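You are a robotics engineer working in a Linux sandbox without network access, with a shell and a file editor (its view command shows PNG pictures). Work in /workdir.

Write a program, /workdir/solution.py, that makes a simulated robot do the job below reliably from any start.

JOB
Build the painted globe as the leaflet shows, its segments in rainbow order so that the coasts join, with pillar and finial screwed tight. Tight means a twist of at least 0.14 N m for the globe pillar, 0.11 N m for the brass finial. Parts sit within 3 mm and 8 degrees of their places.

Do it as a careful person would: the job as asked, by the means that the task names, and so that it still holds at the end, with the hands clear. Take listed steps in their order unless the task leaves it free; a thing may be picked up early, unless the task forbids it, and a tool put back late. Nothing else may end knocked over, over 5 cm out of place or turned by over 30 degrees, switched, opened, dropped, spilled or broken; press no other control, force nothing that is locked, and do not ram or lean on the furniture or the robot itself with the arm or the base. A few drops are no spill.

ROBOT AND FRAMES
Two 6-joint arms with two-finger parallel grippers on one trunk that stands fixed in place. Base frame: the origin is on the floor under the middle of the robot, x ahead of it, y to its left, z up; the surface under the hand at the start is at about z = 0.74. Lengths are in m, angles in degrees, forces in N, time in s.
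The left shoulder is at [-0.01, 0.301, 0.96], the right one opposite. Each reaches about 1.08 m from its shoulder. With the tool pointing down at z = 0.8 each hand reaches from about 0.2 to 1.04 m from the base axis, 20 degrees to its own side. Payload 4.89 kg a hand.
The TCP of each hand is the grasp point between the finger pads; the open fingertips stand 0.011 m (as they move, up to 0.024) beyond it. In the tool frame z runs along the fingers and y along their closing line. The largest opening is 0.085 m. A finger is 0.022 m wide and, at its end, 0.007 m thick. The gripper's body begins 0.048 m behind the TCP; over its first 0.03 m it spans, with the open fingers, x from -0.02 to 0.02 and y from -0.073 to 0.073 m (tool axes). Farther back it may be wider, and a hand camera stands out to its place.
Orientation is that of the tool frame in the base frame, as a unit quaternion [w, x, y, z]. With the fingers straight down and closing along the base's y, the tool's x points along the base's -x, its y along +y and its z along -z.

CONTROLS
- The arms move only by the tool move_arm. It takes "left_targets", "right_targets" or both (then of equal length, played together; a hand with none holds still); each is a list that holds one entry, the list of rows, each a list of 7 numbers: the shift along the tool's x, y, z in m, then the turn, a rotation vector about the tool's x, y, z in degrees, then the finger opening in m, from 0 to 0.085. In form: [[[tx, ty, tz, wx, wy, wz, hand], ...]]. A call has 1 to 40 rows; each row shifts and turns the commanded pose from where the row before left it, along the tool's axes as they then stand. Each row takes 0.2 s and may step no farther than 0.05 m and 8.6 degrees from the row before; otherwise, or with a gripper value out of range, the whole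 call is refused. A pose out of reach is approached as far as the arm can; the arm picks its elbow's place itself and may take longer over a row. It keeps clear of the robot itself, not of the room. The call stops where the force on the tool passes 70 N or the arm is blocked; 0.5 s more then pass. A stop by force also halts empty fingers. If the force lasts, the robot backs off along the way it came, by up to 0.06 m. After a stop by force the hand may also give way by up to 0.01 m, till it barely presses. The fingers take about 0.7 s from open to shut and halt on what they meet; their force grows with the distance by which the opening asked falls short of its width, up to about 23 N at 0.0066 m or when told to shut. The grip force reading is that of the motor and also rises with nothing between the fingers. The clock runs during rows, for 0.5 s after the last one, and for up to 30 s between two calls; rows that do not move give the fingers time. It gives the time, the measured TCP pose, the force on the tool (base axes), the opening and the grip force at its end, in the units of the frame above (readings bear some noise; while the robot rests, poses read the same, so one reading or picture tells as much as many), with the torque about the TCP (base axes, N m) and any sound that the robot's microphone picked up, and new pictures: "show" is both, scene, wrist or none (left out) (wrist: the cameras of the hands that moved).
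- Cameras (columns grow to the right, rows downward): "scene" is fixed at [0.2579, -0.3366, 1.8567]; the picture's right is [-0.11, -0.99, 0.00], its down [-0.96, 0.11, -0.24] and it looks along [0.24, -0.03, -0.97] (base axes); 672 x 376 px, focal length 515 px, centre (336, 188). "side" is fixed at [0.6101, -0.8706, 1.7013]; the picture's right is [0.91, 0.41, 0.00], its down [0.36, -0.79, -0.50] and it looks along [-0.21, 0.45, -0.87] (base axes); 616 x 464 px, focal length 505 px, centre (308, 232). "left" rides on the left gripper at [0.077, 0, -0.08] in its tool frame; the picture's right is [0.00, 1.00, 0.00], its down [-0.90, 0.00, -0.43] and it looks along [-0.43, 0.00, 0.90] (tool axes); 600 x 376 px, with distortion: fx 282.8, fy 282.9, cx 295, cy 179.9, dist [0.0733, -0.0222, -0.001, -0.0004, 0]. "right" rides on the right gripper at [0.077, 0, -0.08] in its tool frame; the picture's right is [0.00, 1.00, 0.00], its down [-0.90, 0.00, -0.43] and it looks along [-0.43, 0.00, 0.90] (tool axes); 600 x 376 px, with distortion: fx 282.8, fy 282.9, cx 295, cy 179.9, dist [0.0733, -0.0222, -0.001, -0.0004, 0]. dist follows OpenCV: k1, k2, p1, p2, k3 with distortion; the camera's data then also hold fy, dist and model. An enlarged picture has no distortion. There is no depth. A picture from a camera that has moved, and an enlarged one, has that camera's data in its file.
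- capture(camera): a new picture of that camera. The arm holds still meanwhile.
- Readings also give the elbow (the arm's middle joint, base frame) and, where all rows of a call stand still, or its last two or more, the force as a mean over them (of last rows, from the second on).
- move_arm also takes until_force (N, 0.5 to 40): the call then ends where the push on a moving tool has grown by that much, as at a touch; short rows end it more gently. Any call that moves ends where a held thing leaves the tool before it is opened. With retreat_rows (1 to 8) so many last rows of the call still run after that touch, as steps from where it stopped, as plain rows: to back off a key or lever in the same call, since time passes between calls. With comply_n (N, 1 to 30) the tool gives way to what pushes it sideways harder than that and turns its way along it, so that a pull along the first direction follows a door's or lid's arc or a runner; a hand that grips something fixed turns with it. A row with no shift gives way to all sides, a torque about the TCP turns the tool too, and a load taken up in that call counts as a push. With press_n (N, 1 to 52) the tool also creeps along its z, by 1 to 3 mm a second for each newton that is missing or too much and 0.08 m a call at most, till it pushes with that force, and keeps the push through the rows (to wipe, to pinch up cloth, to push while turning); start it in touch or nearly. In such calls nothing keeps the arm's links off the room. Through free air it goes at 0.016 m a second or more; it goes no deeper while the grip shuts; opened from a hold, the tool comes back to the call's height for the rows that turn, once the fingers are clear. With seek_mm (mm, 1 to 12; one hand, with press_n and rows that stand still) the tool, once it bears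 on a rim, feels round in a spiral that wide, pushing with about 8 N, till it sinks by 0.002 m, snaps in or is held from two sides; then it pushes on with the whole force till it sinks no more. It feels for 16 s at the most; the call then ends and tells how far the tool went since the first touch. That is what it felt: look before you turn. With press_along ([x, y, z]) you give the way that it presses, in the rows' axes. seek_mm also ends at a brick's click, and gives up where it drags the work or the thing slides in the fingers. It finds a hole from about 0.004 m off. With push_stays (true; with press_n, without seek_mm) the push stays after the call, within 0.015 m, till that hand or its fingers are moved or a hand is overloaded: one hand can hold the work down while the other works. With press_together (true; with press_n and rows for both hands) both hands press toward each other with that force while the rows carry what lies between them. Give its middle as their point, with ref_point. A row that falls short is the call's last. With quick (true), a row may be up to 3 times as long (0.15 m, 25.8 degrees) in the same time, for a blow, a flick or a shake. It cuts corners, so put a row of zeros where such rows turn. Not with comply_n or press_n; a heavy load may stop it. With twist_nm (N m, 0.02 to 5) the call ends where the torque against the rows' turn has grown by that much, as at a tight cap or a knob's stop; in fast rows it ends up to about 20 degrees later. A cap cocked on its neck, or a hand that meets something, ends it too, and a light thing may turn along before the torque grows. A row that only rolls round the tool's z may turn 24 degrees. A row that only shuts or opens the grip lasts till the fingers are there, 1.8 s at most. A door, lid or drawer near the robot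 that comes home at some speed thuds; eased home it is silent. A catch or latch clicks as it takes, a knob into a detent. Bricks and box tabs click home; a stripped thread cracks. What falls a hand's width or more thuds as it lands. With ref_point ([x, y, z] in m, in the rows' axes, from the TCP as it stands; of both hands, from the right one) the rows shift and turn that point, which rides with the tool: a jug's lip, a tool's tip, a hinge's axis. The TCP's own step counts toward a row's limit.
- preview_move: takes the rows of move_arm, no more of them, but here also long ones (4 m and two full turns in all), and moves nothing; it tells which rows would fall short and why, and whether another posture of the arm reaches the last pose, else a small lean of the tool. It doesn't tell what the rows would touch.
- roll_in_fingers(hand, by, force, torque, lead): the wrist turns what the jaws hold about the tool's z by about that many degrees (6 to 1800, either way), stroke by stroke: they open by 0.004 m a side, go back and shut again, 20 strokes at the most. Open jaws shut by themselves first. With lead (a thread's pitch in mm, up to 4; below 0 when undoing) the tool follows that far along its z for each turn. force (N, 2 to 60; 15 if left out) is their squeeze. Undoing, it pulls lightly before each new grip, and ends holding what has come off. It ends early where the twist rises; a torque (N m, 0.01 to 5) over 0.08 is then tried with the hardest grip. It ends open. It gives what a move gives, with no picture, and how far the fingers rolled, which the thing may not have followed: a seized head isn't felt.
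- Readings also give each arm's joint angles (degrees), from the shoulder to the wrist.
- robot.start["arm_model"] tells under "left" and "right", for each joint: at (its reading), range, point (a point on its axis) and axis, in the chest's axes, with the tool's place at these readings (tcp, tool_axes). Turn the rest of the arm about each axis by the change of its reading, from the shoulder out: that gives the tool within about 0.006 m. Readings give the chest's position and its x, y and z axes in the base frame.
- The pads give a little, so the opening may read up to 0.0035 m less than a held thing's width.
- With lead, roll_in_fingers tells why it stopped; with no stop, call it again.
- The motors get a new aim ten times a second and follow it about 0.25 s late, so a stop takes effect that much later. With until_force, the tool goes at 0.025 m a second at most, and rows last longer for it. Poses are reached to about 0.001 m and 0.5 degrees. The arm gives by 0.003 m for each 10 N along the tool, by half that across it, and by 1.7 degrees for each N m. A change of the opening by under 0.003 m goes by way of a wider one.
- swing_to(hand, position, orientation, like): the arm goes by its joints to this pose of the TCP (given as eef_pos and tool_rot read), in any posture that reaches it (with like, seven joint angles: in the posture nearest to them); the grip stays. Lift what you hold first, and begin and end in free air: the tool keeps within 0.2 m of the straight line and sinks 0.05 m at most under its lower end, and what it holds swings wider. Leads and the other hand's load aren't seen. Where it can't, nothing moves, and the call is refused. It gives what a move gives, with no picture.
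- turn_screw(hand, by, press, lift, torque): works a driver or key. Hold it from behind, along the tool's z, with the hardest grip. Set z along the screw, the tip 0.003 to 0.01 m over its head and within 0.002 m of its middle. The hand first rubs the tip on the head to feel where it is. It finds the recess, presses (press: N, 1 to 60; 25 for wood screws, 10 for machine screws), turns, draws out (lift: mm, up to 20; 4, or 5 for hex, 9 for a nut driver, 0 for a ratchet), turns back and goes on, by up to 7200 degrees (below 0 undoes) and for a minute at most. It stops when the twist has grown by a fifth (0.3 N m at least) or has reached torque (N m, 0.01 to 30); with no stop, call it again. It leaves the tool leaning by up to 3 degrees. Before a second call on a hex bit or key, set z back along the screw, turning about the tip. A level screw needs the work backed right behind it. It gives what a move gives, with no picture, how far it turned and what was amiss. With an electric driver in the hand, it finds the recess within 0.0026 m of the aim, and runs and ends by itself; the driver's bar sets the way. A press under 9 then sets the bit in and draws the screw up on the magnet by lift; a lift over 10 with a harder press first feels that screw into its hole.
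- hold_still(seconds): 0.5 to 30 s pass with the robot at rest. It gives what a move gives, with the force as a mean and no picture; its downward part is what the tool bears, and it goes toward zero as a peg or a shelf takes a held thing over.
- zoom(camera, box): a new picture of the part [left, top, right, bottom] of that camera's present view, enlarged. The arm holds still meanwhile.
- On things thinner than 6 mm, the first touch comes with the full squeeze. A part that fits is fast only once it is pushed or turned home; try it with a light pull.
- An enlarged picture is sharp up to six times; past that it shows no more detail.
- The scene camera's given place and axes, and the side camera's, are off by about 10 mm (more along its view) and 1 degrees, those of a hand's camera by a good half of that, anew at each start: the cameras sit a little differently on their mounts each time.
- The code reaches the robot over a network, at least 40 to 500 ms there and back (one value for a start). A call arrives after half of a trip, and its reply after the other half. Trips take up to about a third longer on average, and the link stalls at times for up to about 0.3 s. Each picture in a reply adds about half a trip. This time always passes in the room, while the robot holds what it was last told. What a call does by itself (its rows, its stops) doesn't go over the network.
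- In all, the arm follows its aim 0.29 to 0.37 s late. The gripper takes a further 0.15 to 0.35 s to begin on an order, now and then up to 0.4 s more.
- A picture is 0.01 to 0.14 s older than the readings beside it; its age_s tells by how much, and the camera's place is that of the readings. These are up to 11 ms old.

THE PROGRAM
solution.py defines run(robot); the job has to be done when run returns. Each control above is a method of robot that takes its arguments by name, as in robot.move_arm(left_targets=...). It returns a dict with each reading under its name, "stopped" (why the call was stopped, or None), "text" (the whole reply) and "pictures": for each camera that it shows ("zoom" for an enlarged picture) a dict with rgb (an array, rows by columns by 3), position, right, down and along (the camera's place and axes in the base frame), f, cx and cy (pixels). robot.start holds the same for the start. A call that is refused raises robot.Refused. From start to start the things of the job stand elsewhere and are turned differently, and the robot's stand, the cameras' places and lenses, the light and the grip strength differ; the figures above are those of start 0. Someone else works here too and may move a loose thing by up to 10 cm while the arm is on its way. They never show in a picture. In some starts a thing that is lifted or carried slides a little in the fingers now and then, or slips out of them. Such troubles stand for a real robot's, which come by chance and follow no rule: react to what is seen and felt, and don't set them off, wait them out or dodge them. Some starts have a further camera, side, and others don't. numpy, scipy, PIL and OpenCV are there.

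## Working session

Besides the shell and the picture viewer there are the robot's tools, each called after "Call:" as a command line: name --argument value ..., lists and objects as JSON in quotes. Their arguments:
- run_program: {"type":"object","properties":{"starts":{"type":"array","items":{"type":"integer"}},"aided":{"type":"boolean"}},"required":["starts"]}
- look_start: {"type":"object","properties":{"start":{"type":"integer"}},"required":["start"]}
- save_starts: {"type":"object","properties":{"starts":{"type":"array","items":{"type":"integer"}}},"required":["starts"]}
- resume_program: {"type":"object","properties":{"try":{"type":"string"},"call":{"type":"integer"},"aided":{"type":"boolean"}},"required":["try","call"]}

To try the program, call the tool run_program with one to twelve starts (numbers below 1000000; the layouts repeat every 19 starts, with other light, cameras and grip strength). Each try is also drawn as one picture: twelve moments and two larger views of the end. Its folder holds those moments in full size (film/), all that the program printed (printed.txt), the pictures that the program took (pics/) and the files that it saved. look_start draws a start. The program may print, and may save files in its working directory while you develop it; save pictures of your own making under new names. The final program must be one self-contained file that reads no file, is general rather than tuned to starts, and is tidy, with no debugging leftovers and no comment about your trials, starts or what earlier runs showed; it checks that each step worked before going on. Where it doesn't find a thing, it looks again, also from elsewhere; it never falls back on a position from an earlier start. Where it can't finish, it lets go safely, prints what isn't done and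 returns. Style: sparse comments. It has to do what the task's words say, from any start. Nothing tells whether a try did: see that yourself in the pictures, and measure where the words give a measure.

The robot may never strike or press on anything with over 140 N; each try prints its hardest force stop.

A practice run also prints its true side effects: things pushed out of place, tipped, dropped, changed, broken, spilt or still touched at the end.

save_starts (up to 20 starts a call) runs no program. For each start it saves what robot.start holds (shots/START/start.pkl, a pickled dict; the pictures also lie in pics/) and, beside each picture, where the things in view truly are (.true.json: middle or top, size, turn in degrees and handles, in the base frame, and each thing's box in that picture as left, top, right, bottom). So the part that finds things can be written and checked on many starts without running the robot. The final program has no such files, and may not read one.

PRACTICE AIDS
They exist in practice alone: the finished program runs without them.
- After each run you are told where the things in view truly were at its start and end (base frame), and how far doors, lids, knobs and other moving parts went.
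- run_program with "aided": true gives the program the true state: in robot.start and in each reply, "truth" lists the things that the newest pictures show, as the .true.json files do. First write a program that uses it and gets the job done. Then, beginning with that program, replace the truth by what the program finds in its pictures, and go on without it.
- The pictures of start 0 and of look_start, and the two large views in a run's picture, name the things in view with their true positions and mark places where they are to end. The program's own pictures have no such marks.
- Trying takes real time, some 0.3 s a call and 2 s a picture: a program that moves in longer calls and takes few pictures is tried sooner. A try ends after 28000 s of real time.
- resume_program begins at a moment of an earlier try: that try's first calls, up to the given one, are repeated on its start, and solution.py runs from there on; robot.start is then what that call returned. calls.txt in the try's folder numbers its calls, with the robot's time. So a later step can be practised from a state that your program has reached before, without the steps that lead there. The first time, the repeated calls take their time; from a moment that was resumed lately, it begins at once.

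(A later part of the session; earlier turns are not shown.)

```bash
        part = self.arm.aim @ self.in_hand
        roll = self.arm.reading("joint angles")[-1]
        seat = Pose(seat.p, rot_z(part.yaw + roll - np.clip(roll, -90, 90)))
        aside = (part.p - seat.p) * [1, 1, 0]
        if name != "pillar" and np.linalg.norm(aside) > 0.22:
            self.travel(self.tool_for(seat.shifted(0.16 * unit(aside)).at_height(self.room.table + Planner.CARRY)))
        if not self.travel(self.tool_for(seat.shifted(above))):
            raise Trouble("there is no way to the globe")
        self.line_up(seat, above)
        self.sink(seat)
        self.let_go(12 * MM)

    def centre_on(self, name, roll):
        """Puts the open fingers round a part on its thread; gives how far it still has to go down."""
        shape, pose = SHAPES[name], self.room.parts[name]
        view = self.arm.picture(np.vstack([pose(shape.hull), self.room.parts[self.placed[-1]](SHAPES[self.placed[-1]].hull)]))
        globe, support = self.fit_globe(self.globe, [view], rise=0)
        self.set_globe(globe)
        seat = globe @ SEATS[name]
        pose, upright = fit_edges(shape, seat.at_height(pose.p[2]), [view], [0.2, 0.2, 3, 0, 0, 0],
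                                  others=self.room.bodies(name), reach=3 * MM)
        note('thread', name, round((pose.p[2] - seat.p[2]) * 1000, 1), round(support, 2), round(upright, 2), (self.arm.pose.p - globe.p)[:2] * 1000); check(self, name, pose)  # DBG
        self.room.parts[name] = pose
        if min(support, upright) < 0.45:
            raise Trouble(f"{name} is not on its thread")
        level = max(shape.handle[1], shape.handle[2] - 40 * MM)
        tool = pose @ Grasp(shape, 0, 0, 0, level, 0).pose
        tool = Pose(tool.p, tool_down(heading(-self.arm.aim.R[:, 0])))
        self.go(tool, step=3 * MM)
        self.roll(roll - self.arm.reading("joint angles")[-1])
        return pose.p[2] - seat.p[2]

    def roll(self, angle, pitch=0.0, twist=22, **options):
        way = [self.arm.aim @ Pose(UP * pitch * a / 360, rot_z(a)) for a in np.linspace(0, angle, 4)[1:]]
        return self.go(*way, twist=twist, **options)

    def spin_down(self, name, pitch):
        """Turns a part down its thread, stroke by stroke, until it bears."""
        bore = False
        for _ in range(12):
            left = self.centre_on(name, -162)
            if bore and left < 1.5 * MM:
                return
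            self.arm.grip(0)
            bore = self.roll(324, pitch, twist=18, twist_nm=0.05) or left < 0.3 * MM
            note('  stroke', self.arm.reply['stopped'], self.arm.reading('joint angles')[-1], self.arm.reading('wrist_torque'), self.arm.reading('contact_force'), self.arm.width)  # DBG
            self.arm.grip(round(2 * SHAPES[name].handle[0] + 12 * MM, 4))
        raise Trouble(f"{name} does not screw down")

    def twist_about(self, point):
        """The mean twist that the tool feels about the upright through the point."""
        twists = []
        for _ in range(4):
            force = self.arm.force()
            twists.append(self.arm.reading("wrist_torque")[2] + np.cross(self.arm.pose.p - point, force)[2])
        return np.mean(twists)

    def tighten_pillar(self):
        """The rod is too thin to carry the twist, so the last turn is made by the wooden collar."""
        arm = self.arm
        for _ in range(4):
            self.look_at_globe("pillar")
            pillar = self.room.parts["pillar"] = self.globe @ SEATS["pillar"]
            arm.opening = 0.056
            grips = ((tool, sweep) for sweep in (50, 30) for tool in self.plan.collar_grips(pillar, sweep))
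            tool, sweep = next((grip for grip in grips if self.travel(grip[0].backed(0.035))), (None, 0))
            if not tool:
                raise Trouble("there is no room to tighten the pillar")
            twist = 0.0
            if not self.go(tool, step=5 * MM, until_force=8):
                arm.grip(0)
                self.go(*[tool.turned(rot_z(-angle), pillar.p) for angle in np.arange(1.25, sweep, 1.25)], twist_nm=0.2)
                s = arm.reply['stopped'], arm.reading('wrist_torque'), turn_of(arm.pose.R @ tool.R.T)  # DBG
                twist = self.twist_about(pillar.p)
                note('tighten', s, twist, arm.width, round(tool.tilt), arm.reading('contact_force'))  # DBG
                arm.grip(0.056)
            self.go(arm.aim.backed(0.035), step=0.01)
            if twist > 0.165:
                return
        raise Trouble("the pillar does not get tight")

    def tighten_finial(self):
        arm = self.arm
        for _ in range(5):
            arm.grip(0)
            self.roll(58, twist=1.5, twist_nm=0.15)
            s = arm.reply['stopped'], arm.reading('wrist_torque'), arm.reading('joint angles')[-1]  # DBG
            twist = self.twist_about(self.globe.p)
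            note('tighten', s, twist, arm.width, arm.reading('contact_force'))  # DBG
            if twist > 0.135:
                return arm.grip(0.036)
        arm.grip(0.036)
        raise Trouble("the finial does not get tight")

    def add(self, name):
        if self.started != name:
            self.free(name)
            self.fetch(name)
            if name in RAINBOW:
                self.set_segment(name)
            else:
                self.set_on_axis(name)
        if name == "pillar":
            self.spin_down(name, 1.25 * MM)
            self.stand_clear()
            self.tighten_pillar()
        elif name == "finial":
            self.spin_down(name, MM)
            self.tighten_finial()
        self.stand_clear()
        self.confirm(name)

    def free(self, name):
        """Stands up any part that leans on this one."""
        for other, pose in list(self.room.parts.items()):
            if other != name and name in self.room.parts and pose.tilt > 10:
                if SHAPES[name].distance(self.room.parts[name].local(pose(SHAPES[other].skin[0]))).min() < 4 * MM:
                    self.shift_part(other, self.locate(other))

    def missing(self):
        return [name for name in SEATS if name not in self.placed]

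    def build(self):
        setbacks, mapped = [], False
        while self.missing() and setbacks.count(self.missing()[0]) < 5:
            try:
                if not mapped:
                    if self.room:
                        self.stand_clear()
                    self.survey()
                    self.look_at_globe("foot")
                    mapped = True
                self.add(self.missing()[0])
            except (Trouble, self.arm.robot.Refused) as trouble:
                print(f"Looking again: {trouble}")
                setbacks.append(self.missing()[0])
                if len(setbacks) >= LIMIT: return  # DBG
                mapped = False


def run(robot):
    left = Arm(robot, "left")
    left.move(left.aim.at_height(1.12), Pose([0.38, 0.52, 1.15], left.aim.R))
    builder = Builder(robot)
    builder.arm.move(builder.arm.aim.at_height(1.06), Pose([0.46, -0.55, 1.11], builder.arm.aim.R))
    builder.build()
    try:
        if builder.room:
            builder.stand_clear()
    except (Trouble, robot.Refused) as trouble:
        print(trouble)
    print(f"Not done: {', '.join(builder.missing())}" if builder.missing() else "The globe is built.")
EOF
cat > src/y_dbg.py <<'EOF'


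import time, pickle
np.set_printoptions(suppress=True, linewidth=200, precision=2)
LIMIT = 3
_R = {}
_NM = {'weighted globe foot': 'foot', 'globe pillar': 'pillar', 'south cap': 'south', 'north cap': 'north', 'brass finial': 'finial', **{c + ' globe segment': c for c in RAINBOW}}
def note(*a): print(f"[{_R.get('n', 0)} {_R.get('t', 0):.0f}s]", *a)
def check(b, name, pose):
    t = _R.get('T', {}).get(name)
    if t: print('      vs truth', ((pose(SHAPES[name].middle) - t['centre']) * 1000).round(1), 'yaw', round(wrap(pose.yaw - t['yaw'], SHAPES[name].period or .01), 1), 'tilt', round(pose.tilt, 1), t['tilt'], t['foot_top_z'])
class _Spy:
    def __init__(s, r): s.r = r; s.start = r.start; s.Refused = r.Refused
    def __getattr__(s, k):
        def f(**kw):
            o = getattr(s.r, k)(**kw); _R['n'] = _R.get('n', 0) + 1; _R['t'] = o.get('clock', _R.get('t', 0))
            if k == 'zoom': _R['T'] = {_NM.get(t['name']): t for t in o.get('truth') or []}
            snd = [f"{a}: {o[a]}" for a in o if 'sound' in a or 'heard' in a]
            if snd: note('SOUND', snd)
            return o
        return f
_run = run
def run(robot):
    import contextlib, traceback
    with open('log.txt', 'w', buffering=1) as f, contextlib.redirect_stdout(f):
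        try: _run(_Spy(robot))
        except Exception: traceback.print_exc(file=f); print('CRASH')
    print(''.join(l[:110].rstrip() + '\n' for l in open('log.txt') if l.startswith(('Looking', 'Not done', 'The globe', 'CRASH'))))
EOF
cat > tools/build.sh <<'EOF'
#!/bin/bash
cd /workdir
if [ "$1" = final ]; then cat src/[a-w]_*.py | grep -v '# DBG$' > solution.py; else cat src/[a-w]_*.py src/y_dbg.py "$@" > solution.py; fi
python -c "import ast;ast.parse(open('solution.py').read())" && wc -l solution.py
EOF
chmod +x tools/build.sh
python - <<'EOF'
exec(open('tools/sub.py').read())
s=open('src/e_find.py').read()
a=s.index('    def sharpen'); b=s.index('    def search')
s=s[:a]+'''    def fit(self, pose, reach=8 * MM):
        views = [view for view in self.views if self.room.in_sight(view.pose.p, pose(self.shape.middle))]
        lean = 8 if pose.tilt > 3 else 1.5
        slack = [6, 6, 6, lean, lean, 10 if self.shape.period else 0]
        return max((fit_edges(self.shape, pose @ Pose(R=rot_z(yaw)), views, slack, pose @ Pose(self.shape.middle),
                              self.room.bodies(self.name), reach)
                    for yaw in ((0, 15, -15) if self.shape is SOUTH else (0,))), key=lambda fit: fit[1])

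    def sharpen(self, pose):
        """The pose fitted to the edges, and how convincing it is, from 0 to 1."""
        pose, support = self.fit(pose)
        return pose, self.likeness(pose.R[None], pose.p[None])[0] * support * (1 if pose.tilt < 4 else 0.92)

'''+s[b:]
open('src/e_find.py','w').write(s)
sub('tools/dev.py',("np.set_print","def note(*a): print(*a)\ndef check(*a): pass\nnp.set_print"))
EOF
tools/build.sh
export OMP_NUM_THREADS=1 OPENBLAS_NUM_THREADS=1; python tools/t7.py runs/012* runs/013_start47 > v/o1.txt & python tools/t7.py runs/013_start{48,55,57}; wait; cat v/o1.txt
```

```text
1576 solution.py
runs/013_start48 [([0.796, -0.257], -89, 0.223), ([0.787, 0.217], -89, 0.126)] 1
   foot 0.86/0.00 1s; nort 0.91/0.00 1s; red 0.77/0.33 2s; oran 0.78/0.27 2s; yell 0.76/0.27 1s; gree 0.69/0.20 t58 1s; teal 0.83/0.00 1s; blue 0.66/0.26 t92 1s; purp 0.19/0.00 t101 BAD e57 t101/90 [ 0.6  -0.    0.79] 1s; pink 0.76/0.00 1s; sout 0.90/0.18 6s; pill 0.65/0.21 2s; fini 0.43/0.33 1s
runs/013_start55 [([0.773, -0.395], -90, 0.228), ([0.787, 0.14], -90, 0.206)] 1
   foot 0.87/0.00 1s; nort 0.92/0.00 1s; red 0.80/0.00 1s; oran 0.67/0.00 t92 1s; yell 0.65/0.00 1s; gree 0.79/0.00 1s; teal 0.82/0.00 1s; blue 0.86/0.00 1s; purp 0.75/0.00 1s; pink 0.83/0.32 1s; sout 0.89/0.35 6s; pill 0.77/0.25 2s; fini 0.48/0.35 1s
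runs/013_start57 [([0.808, -0.301], -78, 0.227), ([0.786, 0.211], -90, 0.175)] 0
   foot 0.90/0.00 1s; nort 0.90/0.00 1s; red 0.17/0.17 t133 BAD e553 t133/92 [0.51 0.48 0.82] 1s; oran 0.83/0.00 1s; yell 0.78/0.00 1s; gree 0.73/0.00 t91 1s; teal 0.80/0.00 1s; blue 0.82/0.43 1s; purp 0.86/0.00 1s; pink 0.83/0.00 1s; sout 0.89/0.49 8s; pill 0.77/0.25 1s; fini 0.59/0.43 1s
runs/012_start38 [([0.807, -0.3], -78, 0.227), ([0.786, 0.205], -90, 0.182)] 1
   foot 0.86/0.00 1s; nort 0.85/0.00 1s; red 0.60/0.00 t84 1s; oran 0.81/0.00 1s; yell 0.80/0.00 1s; gree 0.71/0.25 t91 1s; teal 0.81/0.00 1s; blue 0.78/0.51 1s; purp 0.83/0.00 1s; pink 0.83/0.00 1s; sout 0.89/0.45 5s; pill 0.72/0.18 1s; fini 0.57/0.56 BAD e480 t128/0 [0.4  0.29 0.76] 1s
runs/013_start47 [([0.817, -0.304], -92, 0.222), ([0.787, 0.219], -91, 0.107)] 1
   foot 0.83/0.00 1s; nort 0.89/0.00 1s; red 0.14/0.13 t98 BAD e46 t98/90 [0.57 0.02 0.79] 1s; oran 0.71/0.41 2s; yell 0.69/0.00 1s; gree 0.76/0.00 1s; teal 0.82/0.00 1s; blue 0.78/0.00 1s; purp 0.50/0.24 t80 2s; pink 0.75/0.00 1s; sout 0.83/0.21 9s; pill 0.79/0.19 2s; fini 0.53/0.33 BAD e4 t44/0 [ 0.5  -0.11  0.74] 1s
```

```bash
cd /workdir; ls; ls src tools runs; wc -l src/*.py solution.py
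```

```text
pics
runs
shots
solution.py
src
start0
tools
v
runs:
002_start0
003_start9
004_start0
005_start2
006_start2
007_start2
008_start2
009_start2
010_start19
010_start24
010_start26
010_start29
011_start2
012_start38
013_start39
013_start41
013_start42
013_start43
013_start45
013_start46
013_start47
013_start48
013_start50
013_start54
013_start55
013_start57
014_start42

src:
a_core.py
b_shapes.py
c_view.py
d_room.py
e_find.py
g_arm.py
h_plan.py
m_build.py
x1.py
x2.py
x_survey.py
xlib.py
y_dbg.py

tools:
ba.py
build.sh
cal0.py
dev.py
mont.py
plot.py
rect.py
sub.py
t1.py
t2.py
t3.py
t4.py
t5.py
t6.py
t7.py
tab.py
tab2.py
    97 src/a_core.py
   252 src/b_shapes.py
   180 src/c_view.py
   106 src/d_room.py
   103 src/e_find.py
   122 src/g_arm.py
   173 src/h_plan.py
   515 src/m_build.py
    59 src/x1.py
     6 src/x2.py
    38 src/x_survey.py
    92 src/xlib.py
    28 src/y_dbg.py
  1576 solution.py
  3347 total
```

```bash
cd /workdir; cat src/a_core.py src/b_shapes.py src/c_view.py
```

```text
"""Builds the painted globe: pillar, south cap, eight segments, north cap, finial."""
import functools
import itertools

import cv2
import numpy as np
from scipy import ndimage
from scipy.optimize import least_squares
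from scipy.spatial.transform import Rotation

MM = 0.001
UP = np.array([0.0, 0.0, 1.0])
RAINBOW = ("red", "orange", "yellow", "green", "teal", "blue", "purple", "pink")


class Trouble(Exception):
    """A step did not work out."""


# ---------------------------------------------------------------- poses

def unit(v):
    return v / np.maximum(np.linalg.norm(v, axis=-1, keepdims=True), 1e-12)


def wrap(angle, period=360):
    return (angle + period / 2) % period - period / 2


def turn(vector):
    return Rotation.from_rotvec(np.array(vector, float), degrees=True).as_matrix()


def turn_of(matrix):
    return Rotation.from_matrix(matrix).as_rotvec(degrees=True)


def rot_x(angle):
    return turn([angle, 0, 0])


def rot_y(angle):
    return turn([0, angle, 0])


def rot_z(angle):
    return turn([0, 0, angle])


def heading(v):
    return np.degrees(np.arctan2(v[1], v[0]))


def tool_down(yaw, pitch=0):
    return rot_z(yaw) @ rot_y(180 + pitch)


class Pose:
    def __init__(self, p=(0, 0, 0), R=np.eye(3)):
        self.p, self.R = np.array(p, float), np.array(R, float)

    def __matmul__(self, other):
        return Pose(self.p + self.R @ other.p, self.R @ other.R)

    def __call__(self, points):
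        return np.asarray(points) @ self.R.T + self.p

    def local(self, points):
        return (points - self.p) @ self.R

    def inv(self):
        return Pose(-self.p @ self.R, self.R.T)

    def shifted(self, shift):
        return Pose(self.p + shift, self.R)

    def at_height(self, z):
        return Pose([*self.p[:2], z], self.R)

    def backed(self, distance):
        return self.shifted(-distance * self.R[:, 2])

    def turned(self, R, about):
        return Pose(about + R @ (self.p - about), R @ self.R)

    def toward(self, other, share):
        return Pose(self.p + share * (other.p - self.p), self.R @ turn(share * turn_of(self.R.T @ other.R)))

    @property
    def yaw(self):
        return heading(self.R[:, 0])

    @property
    def tilt(self):
        return np.degrees(np.arccos(np.clip(self.R[2, 2], -1, 1)))


# ---------------------------------------------------------------- shapes
# Each part has its origin in its bottom plane, on the axis of the cylinder by which it is held.

def along(corners, step):
    """Evenly spread points on a polyline, and the line's direction at each."""
    corners = np.array(corners, float)
    legs = np.diff(corners, axis=0)
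    ends = np.r_[0, np.cumsum(np.linalg.norm(legs, axis=1))]
    count = max(1, round(ends[-1] / step))
    at = (np.arange(count) + 0.5) * ends[-1] / count
    leg = np.searchsorted(ends, at) - 1
    return corners[leg] + unit(legs[leg]) * (at - ends[leg])[:, None], unit(legs[leg])


def arc(radius, z, start=0, end=360):
    a = np.radians(np.linspace(start, end, 91))
    return np.c_[radius * np.cos(a), radius * np.sin(a), np.full(len(a), z)]


def stacked(pairs):
    return tuple(np.concatenate(column) for column in zip(*pairs))


def box_distance(points, half):
    q = np.abs(points) - half
    return np.linalg.norm(np.maximum(q, 0), axis=-1) + np.minimum(q.max(axis=-1), 0)


class Turned:
    """A body of revolution. Profile rows are (radius, height, paint up to the next row), in mm."""
    period = 0
    CELL, BORDER = 0.25 * MM, 6 * MM

    def __init__(self, profile, rims, handle=None, step=2 * MM):
        self.profile = np.array([row[:2] for row in profile]) * MM
        self.radius, self.height = self.profile.max(axis=0)
        self.middle = UP * self.height / 2
        self.bound = np.hypot(self.radius, self.height / 2)
        self.handle = handle and np.array(handle) * MM
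        self.creases = stacked(along(arc(r * MM, z * MM), step) for r, z in rims)
        self.meridian = along(self.profile, step / 2)
        self.skin = self._skin([row[2] for row in profile[:-1]])
        self.hull = np.vstack([self.creases[0][::3], self.skin[0][::3]])
        self.field = self._field()

    def _skin(self, paints):
        rings = 2 * np.pi * (self.profile[1:, 0] + self.profile[:-1, 0]) / 2
        areas = rings * np.linalg.norm(np.diff(self.profile, axis=0), axis=1)
        share = (np.arange(300) + 0.5) / 300 * areas.sum()
        band = np.searchsorted(np.cumsum(areas), share)
        t = 1 - (np.cumsum(areas)[band] - share) / areas[band]
        a, b = self.profile[band], self.profile[band + 1]
        (r, z), (dr, dz) = (a + t[:, None] * (b - a)).T, unit(b - a).T
        c, s = np.cos(2.39996 * np.arange(300)), np.sin(2.39996 * np.arange(300))
        return np.c_[r * c, r * s, z], np.c_[dz * c, dz * s, -dr], np.array(paints, dtype="U8")[band]

    def _field(self):
        r, z = np.meshgrid(np.arange(0, self.radius + self.BORDER, self.CELL),
                           np.arange(-self.BORDER, self.height + self.BORDER, self.CELL), indexing="ij")
        nearest, inside = np.full(r.shape, np.inf), np.zeros(r.shape, bool)
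        for (r0, z0), (dr, dz) in zip(self.profile, np.diff(self.profile, axis=0)):
            t = np.clip(((r - r0) * dr + (z - z0) * dz) / (dr * dr + dz * dz), 0, 1)
            nearest = np.minimum(nearest, np.hypot(r - r0 - t * dr, z - z0 - t * dz))
            if dz:
                inside ^= ((z0 > z) != (z0 + dz > z)) & (r < r0 + (z - z0) * dr / dz)
        return np.where(inside, -nearest, nearest)

    def distance(self, points):
        at = np.stack([np.hypot(points[..., 0], points[..., 1]), points[..., 2] + self.BORDER], -1) / self.CELL
        within = np.clip(at, 0, np.array(self.field.shape) - 1)
        cell = np.rint(within).astype(int)
        return self.field[cell[..., 0], cell[..., 1]] + np.linalg.norm(at - within, axis=-1) * self.CELL

    def outline(self, eye):
        """Points of the edges seen from the eye, each with the direction across its edge."""
        points, tangents = self.creases
        found = [(points, unit(np.cross(tangents, points - eye)))]
        (r, z), (dr, dz) = self.meridian[0].T, self.meridian[1].T
        cosine = (r * dz + dr * (eye[2] - z)) / (dz * np.hypot(eye[0], eye[1]) + 1e-12)
        ok = (np.abs(cosine) < 1) & (dz > 0)
        for side in (-1, 1):
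            a = np.arctan2(eye[1], eye[0]) + side * np.arccos(cosine[ok])
            found.append((np.c_[r[ok] * np.cos(a), r[ok] * np.sin(a), z[ok]],
                          np.c_[dz[ok] * np.cos(a), dz[ok] * np.sin(a), -dr[ok]]))
        return stacked(found)


def dome(centre, radii, side, paint):
    return [(r, centre + side * np.sqrt(70 ** 2 - r * r), paint) for r in np.linspace(*radii, 9)[:-1]]


class SouthCap(Turned):
    period = 45
    KEY_MIDDLE, KEY_HALF = np.array([31, 0, 26.5]) * MM, np.array([8, 2.5, 4.5]) * MM

    def __init__(self):
        super().__init__([(0, 0, "grey"), *dome(67, (20.3, 36), -1, "grey"), *dome(67, (36, 53.6), -1, "sea"),
                          (53.6, 22, "wood"), (9, 22, "wood"), (9, 106, "wood"), (0, 106)],
                         [(53.6, 22), (9, 106), (4.3, 106)], handle=(9, 45, 106))
        (x, _, z), (dx, dy, dz) = self.KEY_MIDDLE, self.KEY_HALF
        lines = [along([(x + i * dx, j * dy, h) for i, j in ((1, 1), (1, -1), (-1, -1), (-1, 1), (1, 1))], 2 * MM)
                 for h in (z - dz, z + dz - 1.5 * MM)]
        self.creases = stacked([self.creases] + [(p @ rot_z(45 * k), t @ rot_z(45 * k))
                                                 for k in range(8) for p, t in lines])

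    def distance(self, points):
        r = np.hypot(points[..., 0], points[..., 1])
        a = wrap(np.arctan2(points[..., 1], points[..., 0]), np.pi / 4)
        folded = np.stack([r * np.cos(a), r * np.sin(a), points[..., 2]], -1)
        return np.minimum(super().distance(points), box_distance(folded - self.KEY_MIDDLE, self.KEY_HALF))


class Segment:
    """An eighth of a spherical belt, with a knob on top; x points away from the globe's axis."""
    period = 360
    SPHERE, EQUATOR, TOP, INNER, KNOB_OUT, GAP = np.array([70, 45, 85, 10, 29, 0.25]) * MM
    KNOB = 5.2

    def __init__(self):
        r = self.KNOB
        self.knob = Turned([(0, 84, "own"), (r, 84, "own"), (r, 99, "own"), (r - 1, 100, "own"), (0, 100)],
                           [(r, 85), (r - 0.5, 99.5)], step=1.5 * MM)
        self.handle, self.height = np.array([r, 85, 100]) * MM, 100 * MM
        self.middle, self.bound = np.array([11, 0, 50]) * MM, 60 * MM
        self.axis = np.array([-self.KNOB_OUT, 0, 0])
        self.centre = self.axis + UP * self.EQUATOR
        self.flank = rot_z(112.5)[:, 0]
        heights = np.linspace(0, self.TOP, 30)
        lines = [[self._outer(z, s) for s in np.linspace(-1, 1, 15)] for z in (0, self.TOP)]
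        lines += [[self._outer(z, -1), self._inner(z, -1), self._inner(z, 1), self._outer(z, 1)]
                  for z in (1.5 * MM, self.TOP)]
        lines += [[edge(z, side) for z in heights] for side in (-1, 1) for edge in (self._inner, self._outer)]
        self.creases = stacked(along(line, 2 * MM) for line in lines)
        self.skin = self._skin()
        self.hull = np.vstack([self.creases[0][::3], self.skin[0][::3], self.knob.creases[0][::4]])

    def _inner(self, z, side):
        return self.axis + [self.INNER, side * (-self.GAP - self.flank[0] * self.INNER) / self.flank[1], z]

    def _outer(self, z, side):
        r = np.sqrt(self.SPHERE ** 2 - (z - self.EQUATOR) ** 2)
        a = side * (np.pi / 8 - self.GAP / r)
        return self.axis + [r * np.cos(a), r * np.sin(a), z]

    def _skin(self):
        rows = []
        for z in np.linspace(3 * MM, self.TOP - 3 * MM, 9):
            for s in np.linspace(-0.88, 0.88, 6):
                rows.append((self._outer(z, s), unit(self._outer(z, s) - self.centre), "map"))
            for side, t in itertools.product((-1, 1), np.linspace(0.04, 0.95, 6)):
                rows.append(((1 - t) * self._inner(z, side) + t * self._outer(z, side),
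                             self.flank * [1, side, 1], "wood"))
        for count, t in enumerate(np.linspace(0.08, 0.93, 6), 1):
            for s in np.linspace(-1, 1, 2 * count + 1)[1::2]:
                for z, normal, paint in ((0, -UP, "wood"), (self.TOP, UP, "own")):
                    rows.append(((1 - t) * self._inner(z, s) + t * self._outer(z, s), normal, paint))
        for k in range(12):
            rows.append((UP * (91 + k / 2) * MM, rot_z(150 * k)[:, 0], "own"))
        return tuple(np.array(column) for column in zip(*rows))

    def distance(self, points):
        q = points - self.axis
        x, y, z = q[..., 0], np.abs(q[..., 1]), q[..., 2]
        outward = np.maximum(np.linalg.norm(points - self.centre, axis=-1) - self.SPHERE, self.INNER - x)
        flank = self.flank[0] * x + self.flank[1] * y + self.GAP
        body = np.maximum(np.maximum(outward, flank), np.maximum(-z, z - self.TOP))
        return np.minimum(body, self.knob.distance(points))

    def outline(self, eye):
        points, tangents = self.creases
        sight = eye - self.centre
        share = self.SPHERE / np.linalg.norm(sight)
        u = unit(np.cross(sight, [0.1, 0.2, 1]))
        a = np.linspace(0, 2 * np.pi, 220, endpoint=False)[:, None]
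        normals = share * unit(sight) + np.sqrt(1 - share ** 2) * (np.cos(a) * u + np.sin(a) * np.cross(unit(sight), u))
        limb = self.centre + self.SPHERE * normals
        on_body = self.distance(limb) < 0.01 * MM
        return stacked([(points, unit(np.cross(tangents, points - eye))), (limb[on_body], normals[on_body]),
                        self.knob.outline(eye)])


class Group:
    """Parts that are joined, seen as one shape."""

    def __init__(self, members):
        self.members, self.middle = members, np.zeros(3)
        self.hull = np.vstack([pose(shape.hull) for shape, pose in members])

    def outline(self, eye):
        return stacked((pose(points), across @ pose.R.T)
                       for shape, pose in self.members for points, across in [shape.outline(pose.local(eye))])


FOOT = Turned([(0, 0, "walnut"), (60, 0, "walnut"), (60, 10, "walnut"), (48, 15, "walnut"), (30, 22, "walnut"),
               (3.8, 22, "grey"), (3.8, 33, "grey"), (3, 34, "grey"), (0, 34)],
              [(60, 0), (60, 10), (30, 22), (3, 34)])
PILLAR = Turned([(0, 0, "walnut"), (21, 0, "walnut"), (21, 6, "walnut"), (14, 13, "walnut"), (14, 31, "walnut"),
                 (18, 37, "walnut"), (18, 40, "walnut"), (4, 40, "grey"), (4, 190, "grey"), (3, 190, "grey"),
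                 (3, 199.3, "grey"), (2.3, 200, "grey"), (0, 200)],
                [(21, 0), (21, 6), (18, 40), (2.3, 200)], handle=(4, 45, 190))
SOUTH = SouthCap()
SEGMENT = Segment()
NORTH = Turned([(0, 0, "wood"), *dome(-40, (57.4, 36), 1, "sea"), *dome(-40, (36, 12), 1, "grey"),
                (12, 29, "walnut"), (12, 43, "walnut"), (0, 43)],
               [(57.4, 0), (36, 20), (12, 29), (12, 43), (4.3, 43)], handle=(12, 29, 43))
FINIAL = Turned([(r, z, "brass") for r, z in ((0, 0), (9, 0), (9, 2), (12, 3), (12, 14), (4, 20), (5, 22), (5, 24),
                                              (4, 26), (2.5, 27.4), (0, 28))],
                [(12, 3), (12, 14)], handle=(12, 1.5, 14), step=1.2 * MM)
SHAPES = dict(foot=FOOT, pillar=PILLAR, south=SOUTH, north=NORTH, finial=FINIAL, **dict.fromkeys(RAINBOW, SEGMENT))
# Where each part sits in the finished globe, in the leaflet's order.
SEATS = dict(foot=Pose(), pillar=Pose(UP * 22 * MM), south=Pose(UP * 62 * MM),
             **{name: Pose(UP * 84 * MM, rot_z(45 * k)) @ Pose(-SEGMENT.axis) for k, name in enumerate(RAINBOW)},
             north=Pose(UP * 169 * MM), finial=Pose(UP * 212 * MM))


# ---------------------------------------------------------------- the hand

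CAMERA = Pose([0.077, 0, -0.08], rot_y(-25.47) @ rot_z(90))
PICTURE, LENS_CENTRE, FOCAL = np.array([600, 376]), np.array([295, 180]), 287
WIDE = 0.085


def finger_reach(opening):
    return -0.035 + np.sqrt(0.059 ** 2 - (opening / 2 - 0.0057) ** 2)


def finger_blocks(opening):
    """The links of both fingers, each as its eight corners in the tool frame."""
    y, t = opening / 2 / MM, finger_reach(opening) / MM
    links = [(11, (y, y + 7.5, t), (y, y + 7.5, t - 38)),
             (7.5, (y + 7, y + 13.5, t - 6.5), (y + 7, y + 13.5, t - 38)),
             (15, (y + 2, y + 15, t - 38), (y + 2, y + 15, t - 56)),
             (15, (y + 15, y + 31, t - 43), (y + 15, y + 33, t - 57)),
             (19, (0.8 * y + 3, 0.8 * y + 16, t - 60), (7, 20, -82)),
             (16, (y + 19, y + 33, t - 52), (50 + y / 6, 63 + y / 6, t - 94))]
    return [np.array([[[(x, side * across, end[2]) for x in (-half, half)] for across in end[:2]] for end in ends]) * MM
            for half, *ends in links for side in (-1, 1)]


@functools.cache
def hand_shell(opening):
    """Balls that cover the hand with a margin: centres in the tool frame, and radii."""
    balls = []
    for index, block in enumerate(finger_blocks(opening)):
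        counts = [int(np.linalg.norm(np.diff(block, axis=axis), axis=-1).max() / (8 * MM)) + 2 for axis in range(3)]
        points = ndimage.zoom(block, (*np.divide(counts, 2), 1), order=1, mode="nearest").reshape(-1, 3)
        balls += [(*point / MM, 0.8 if index < 4 else 3) for point in points]
    balls += [(0, y, -70, 26) for y in (-25, 0, 25)] + [(0, 0, z, 50) for z in range(-110, -280, -20)]
    balls += [(-40, 0, -95, 29), (-40, 0, -112, 29), (82, 0, -100, 36), (52, 0, -125, 20)]
    return np.array(balls)[:, :3] * MM, np.array(balls)[:, 3] * MM


# ---------------------------------------------------------------- pictures

# Hue and saturation, each with its spread, in light that makes the table grey.
PAINTS = dict(red=(3, 5, 0.6, 0.1), orange=(26, 3, 0.73, 0.1), yellow=(47.5, 2.5, 0.66, 0.12),
              green=(106, 14, 0.45, 0.11), teal=(176, 7, 0.57, 0.13), blue=(223, 6, 0.55, 0.12),
              purple=(266, 11, 0.46, 0.11), pink=(338, 9, 0.35, 0.08), sea=(202.5, 6, 0.43, 0.11),
              wood=(35, 3.5, 0.33, 0.085), walnut=(18, 5, 0.35, 0.1), brass=(39, 2.7, 0.7, 0.12),
              grey=(0, 1e6, 0.02, 0.055))


def paint_tables():
    hue, saturation = np.meshgrid(np.arange(361), np.linspace(0, 1, 51), indexing="ij")
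    odds = {name: np.exp(-0.5 * ((wrap(hue - h) / dh) ** 2 + ((saturation - s) / ds) ** 2))
            for name, (h, dh, s, ds) in PAINTS.items()}
    return {name: (255 * table / (sum(odds.values()) + 0.001)).astype(np.uint8) for name, table in odds.items()}


class View:
    """An undistorted picture of a hand camera."""
    TABLES = paint_tables()

    def __init__(self, picture, mount, light, opening):
        axes = Rotation.from_matrix(np.c_[picture["right"], picture["down"], picture["along"]]).as_matrix()
        self.nominal = Pose(picture["position"], axes)
        self.tool = self.nominal @ CAMERA.inv()
        self.rgb = np.ascontiguousarray(picture["rgb"])
        self.tone = np.sqrt(cv2.GaussianBlur(self.rgb.astype(np.float32), (0, 0), 0.8) + 8)
        self.f, self.centre = picture["f"], np.array([picture["cx"], picture["cy"]]) - 0.5
        self.opening = opening
        self.adjust(mount, light)

    def adjust(self, mount, light):
        self.pose = self.nominal @ mount
        balanced = (np.maximum(self.tone ** 2 - 8, 0) / light).astype(np.float32)
        hue, saturation, value = cv2.split(cv2.cvtColor(balanced, cv2.COLOR_RGB2HSV))
        self.shades = np.rint(hue).astype(np.int16), np.rint(50 * saturation).astype(np.int16)
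        self.lit, self.paints = value > np.where(saturation < 0.2, 0.48, 0.2) * np.percentile(value, 70), {}
        free = np.zeros(self.rgb.shape[:2], np.uint8)
        free[1:-1, 1:-1] = 1
        for block in finger_blocks(self.opening):
            corners = block.reshape(-1, 3)
            corners = corners + 1.5 * MM * np.sign(corners - corners.mean(axis=0))
            cv2.fillConvexPoly(free, cv2.convexHull(self.project(self.tool(corners)).astype(np.int32)), 0)
        self.free = free.astype(bool)

    def paint(self, *names):
        """How likely each pixel has one of these paints, from 0 to 255."""
        if names not in self.paints:
            self.paints[names] = sum(self.TABLES[name] for name in names)[self.shades] * (self.lit & self.free)
        return self.paints[names]

    def project(self, points):
        q = self.pose.local(points)
        return self.centre + self.f * q[..., :2] / np.maximum(q[..., 2:], 0.005)

    def cells(self, points):
        """Row and column of each point; what lies outside falls on the picture's border."""
        at = np.clip(self.project(points) + 0.5, 0, np.array(self.free.shape[::-1]) - 1).astype(np.int32)
        return at[..., 1], at[..., 0]

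    def sample(self, points):
        at = self.project(points).astype(np.float32)
        return cv2.remap(self.tone, at[..., 0], at[..., 1], cv2.INTER_LINEAR, borderMode=cv2.BORDER_REPLICATE)


def calibrate(views):
    """The camera's true seat on its mount, and the points that the views have in common."""
    sift, matcher = cv2.SIFT_create(1500, contrastThreshold=0.015), cv2.BFMatcher()
    features = []
    for view in views:
        mask = cv2.erode(view.free.astype(np.uint8), np.ones((15, 15), np.uint8))
        keys, marks = sift.detectAndCompute(cv2.cvtColor(view.rgb, cv2.COLOR_RGB2GRAY), mask)
        at = (np.array([key.pt for key in keys]).reshape(-1, 2) - 0.25 - view.centre) / view.f
        features.append((np.c_[at, np.ones(len(at))], marks))
    pairs = np.array([(i, j, *features[i][0][best.queryIdx], *features[j][0][best.trainIdx])
                      for i, j in itertools.combinations(range(len(views)), 2)
                      if min(len(features[i][0]), len(features[j][0])) > 5
                      for best, second in matcher.knnMatch(features[i][1], features[j][1], k=2)
                      if best.distance < 0.7 * second.distance]).reshape(-1, 8)
    axes, places = np.array([v.nominal.R for v in views]), np.array([v.nominal.p for v in views])
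    focal = np.array([v.f for v in views])

    def meet(x, rows):
        i, j = rows[:, :2].astype(int).T
        R, p = axes @ turn(x[3:]), places + axes @ x[:3] * MM
        a, b = np.einsum("nij,nj->ni", R[i], rows[:, 2:5]), np.einsum("nij,nj->ni", R[j], rows[:, 5:])
        normal, base = np.cross(a, b), p[j] - p[i]
        size = (normal ** 2).sum(1) + 1e-12
        s, t = (np.cross(base, b) * normal).sum(1) / size, (np.cross(base, a) * normal).sum(1) / size
        miss = (base * normal).sum(1) / np.sqrt(size) / (np.hypot(s / focal[i], t / focal[j]) + 1e-9)
        return miss, (np.minimum(s, t) > 0.1) & (np.maximum(s, t) < 1) & (size > 0.02), p[i] + a * s[:, None]

    x = np.zeros(6)
    for limit in (20, 8, 3, 1, 0.7):
        miss, sound, points = meet(x, pairs)
        good = sound & (np.abs(miss) < limit)
        if good.sum() < 60:
            raise Trouble("the hand camera could not be calibrated")
        x = least_squares(lambda y: meet(y, pairs[good])[0], x, loss="cauchy", f_scale=limit / 3).x
    return Pose(x[:3] * MM, turn(x[3:])), points[good]


def light_colour(views, ground):
    colours = np.vstack([view.rgb[view.cells(ground)][view.free[view.cells(ground)]] for view in views]) + 1.0
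    return np.median(colours / colours[:, 1:2], axis=0)


# ---------------------------------------------------------------- fitting a shape's edges to pictures

def unhidden(points, eye, bodies):
    sight = unit(eye - points)
    clear = np.ones(len(points), bool)
    for shape, pose in bodies:
        to_middle = pose(shape.middle) - points
        nearest = (to_middle * sight).sum(1)
        rows = np.flatnonzero(clear & (nearest > -shape.bound)
                              & ((to_middle ** 2).sum(1) - nearest ** 2 < shape.bound ** 2))
        start, way = pose.local(points[rows]), sight[rows] @ pose.R
        t = np.maximum(nearest[rows] - shape.bound, 1.5 * MM)
        for _ in range(16 if len(rows) else 0):
            gap = shape.distance(start + way * t[:, None])
            clear[rows[gap < -0.2 * MM]] = False
            t = t + np.maximum(gap, 0.8 * MM) + 0.7 * MM
    return clear


def find_edges(view, shape, pose, others, reach):
    """For each visible point of the outline, the picture's edges within reach across it."""
    eye = view.pose.p
    local, across = shape.outline(pose.local(eye))
    keep = view.free[view.cells(pose(local))]
    own = [(member, pose @ seat) for member, seat in shape.members] if isinstance(shape, Group) else [(shape, pose)]
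    keep[keep] = unhidden(pose(local[keep]), eye, [*own, *others])
    if keep.sum() < 5:
        return None
    local, points, across = local[keep], pose(local[keep]), across[keep] @ pose.R.T
    pixel = np.linalg.norm(points - eye, axis=1) / view.f
    count = int(np.clip(reach / np.median(pixel), 3, 45)) + 2
    steps = np.arange(-count, count + 1)
    line = points[:, None] + (across * pixel[:, None])[:, None] * steps[:, None]
    sideways = (np.cross(across, unit(points - eye)) * pixel[:, None])[:, None]
    tone = sum(view.sample(line + k * sideways) for k in (-1.5, 0, 1.5)) / 3
    change = tone[:, 2:] - tone[:, :-2]
    grey = change.mean(axis=2)
    slope = np.sqrt(grey ** 2 + 3 * ((change - grey[..., None]) ** 2).sum(axis=2))
    before, here, after = slope[:, :-2], slope[:, 1:-1], slope[:, 2:]
    peak = np.where((here > before) & (here >= after) & (here > 0.12) & view.free[view.cells(line[:, 2:-2])], here, 0)
    best = np.argsort(-peak, axis=1)[:, :4]
    fine = steps[2:-2] + np.clip((after - before) / (2 * (2 * here - before - after) + 1e-9), -0.5, 0.5)
    strength = np.take_along_axis(peak, best, 1)
    level = (points * across).sum(1)[:, None] + np.take_along_axis(fine, best, 1) * pixel[:, None]
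    return local, across, level, strength / (strength + 0.35), pixel


def fit_edges(shape, guess, views, slack, frame=None, others=(), reach=6 * MM):
    """Moves the guess until its outline lies on the pictures' edges; gives the pose and the share that does.

    slack says how far it may be off along and about the frame's axes, in mm and degrees."""
    frame = frame or Pose(guess(shape.middle))
    slack = np.array(slack, float) * np.repeat([MM, np.pi / 180], 3)
    x, pose, support = np.zeros(6), guess, 0.0
    for width in np.geomspace(reach / 2, 0.25 * MM, 2 + int(np.log2(reach / MM + 1) + 0.5)):
        found = [edges for view in views if (edges := find_edges(view, shape, pose, others, 2.5 * width))]
        if not found:
            return guess, 0.0
        local, across, level, strength, pixel = stacked(found)
        blur = np.maximum(width, 0.8 * pixel)[:, None]
        for _ in range(8):
            points = pose(local)
            miss = level - (points * across).sum(1)[:, None]
            weight = strength * np.exp(-0.5 * (miss / blur) ** 2)
            support = np.mean((weight / (strength + 0.05)).max(axis=1) > 0.3)
            weight = weight / (weight.sum(axis=1, keepdims=True) + 0.25) / (3 * blur) ** 2
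            normal = across @ frame.R
            J = np.c_[normal, np.cross(frame.local(points) - x[:3] * slack[:3], normal)] * slack
            x += np.linalg.solve(J.T * weight.sum(1) @ J + np.eye(6), J.T @ (weight * miss).sum(1) - x)
            pose = frame @ Pose((x * slack)[:3], turn(np.degrees((x * slack)[3:]))) @ frame.inv() @ guess
    return pose, support
```

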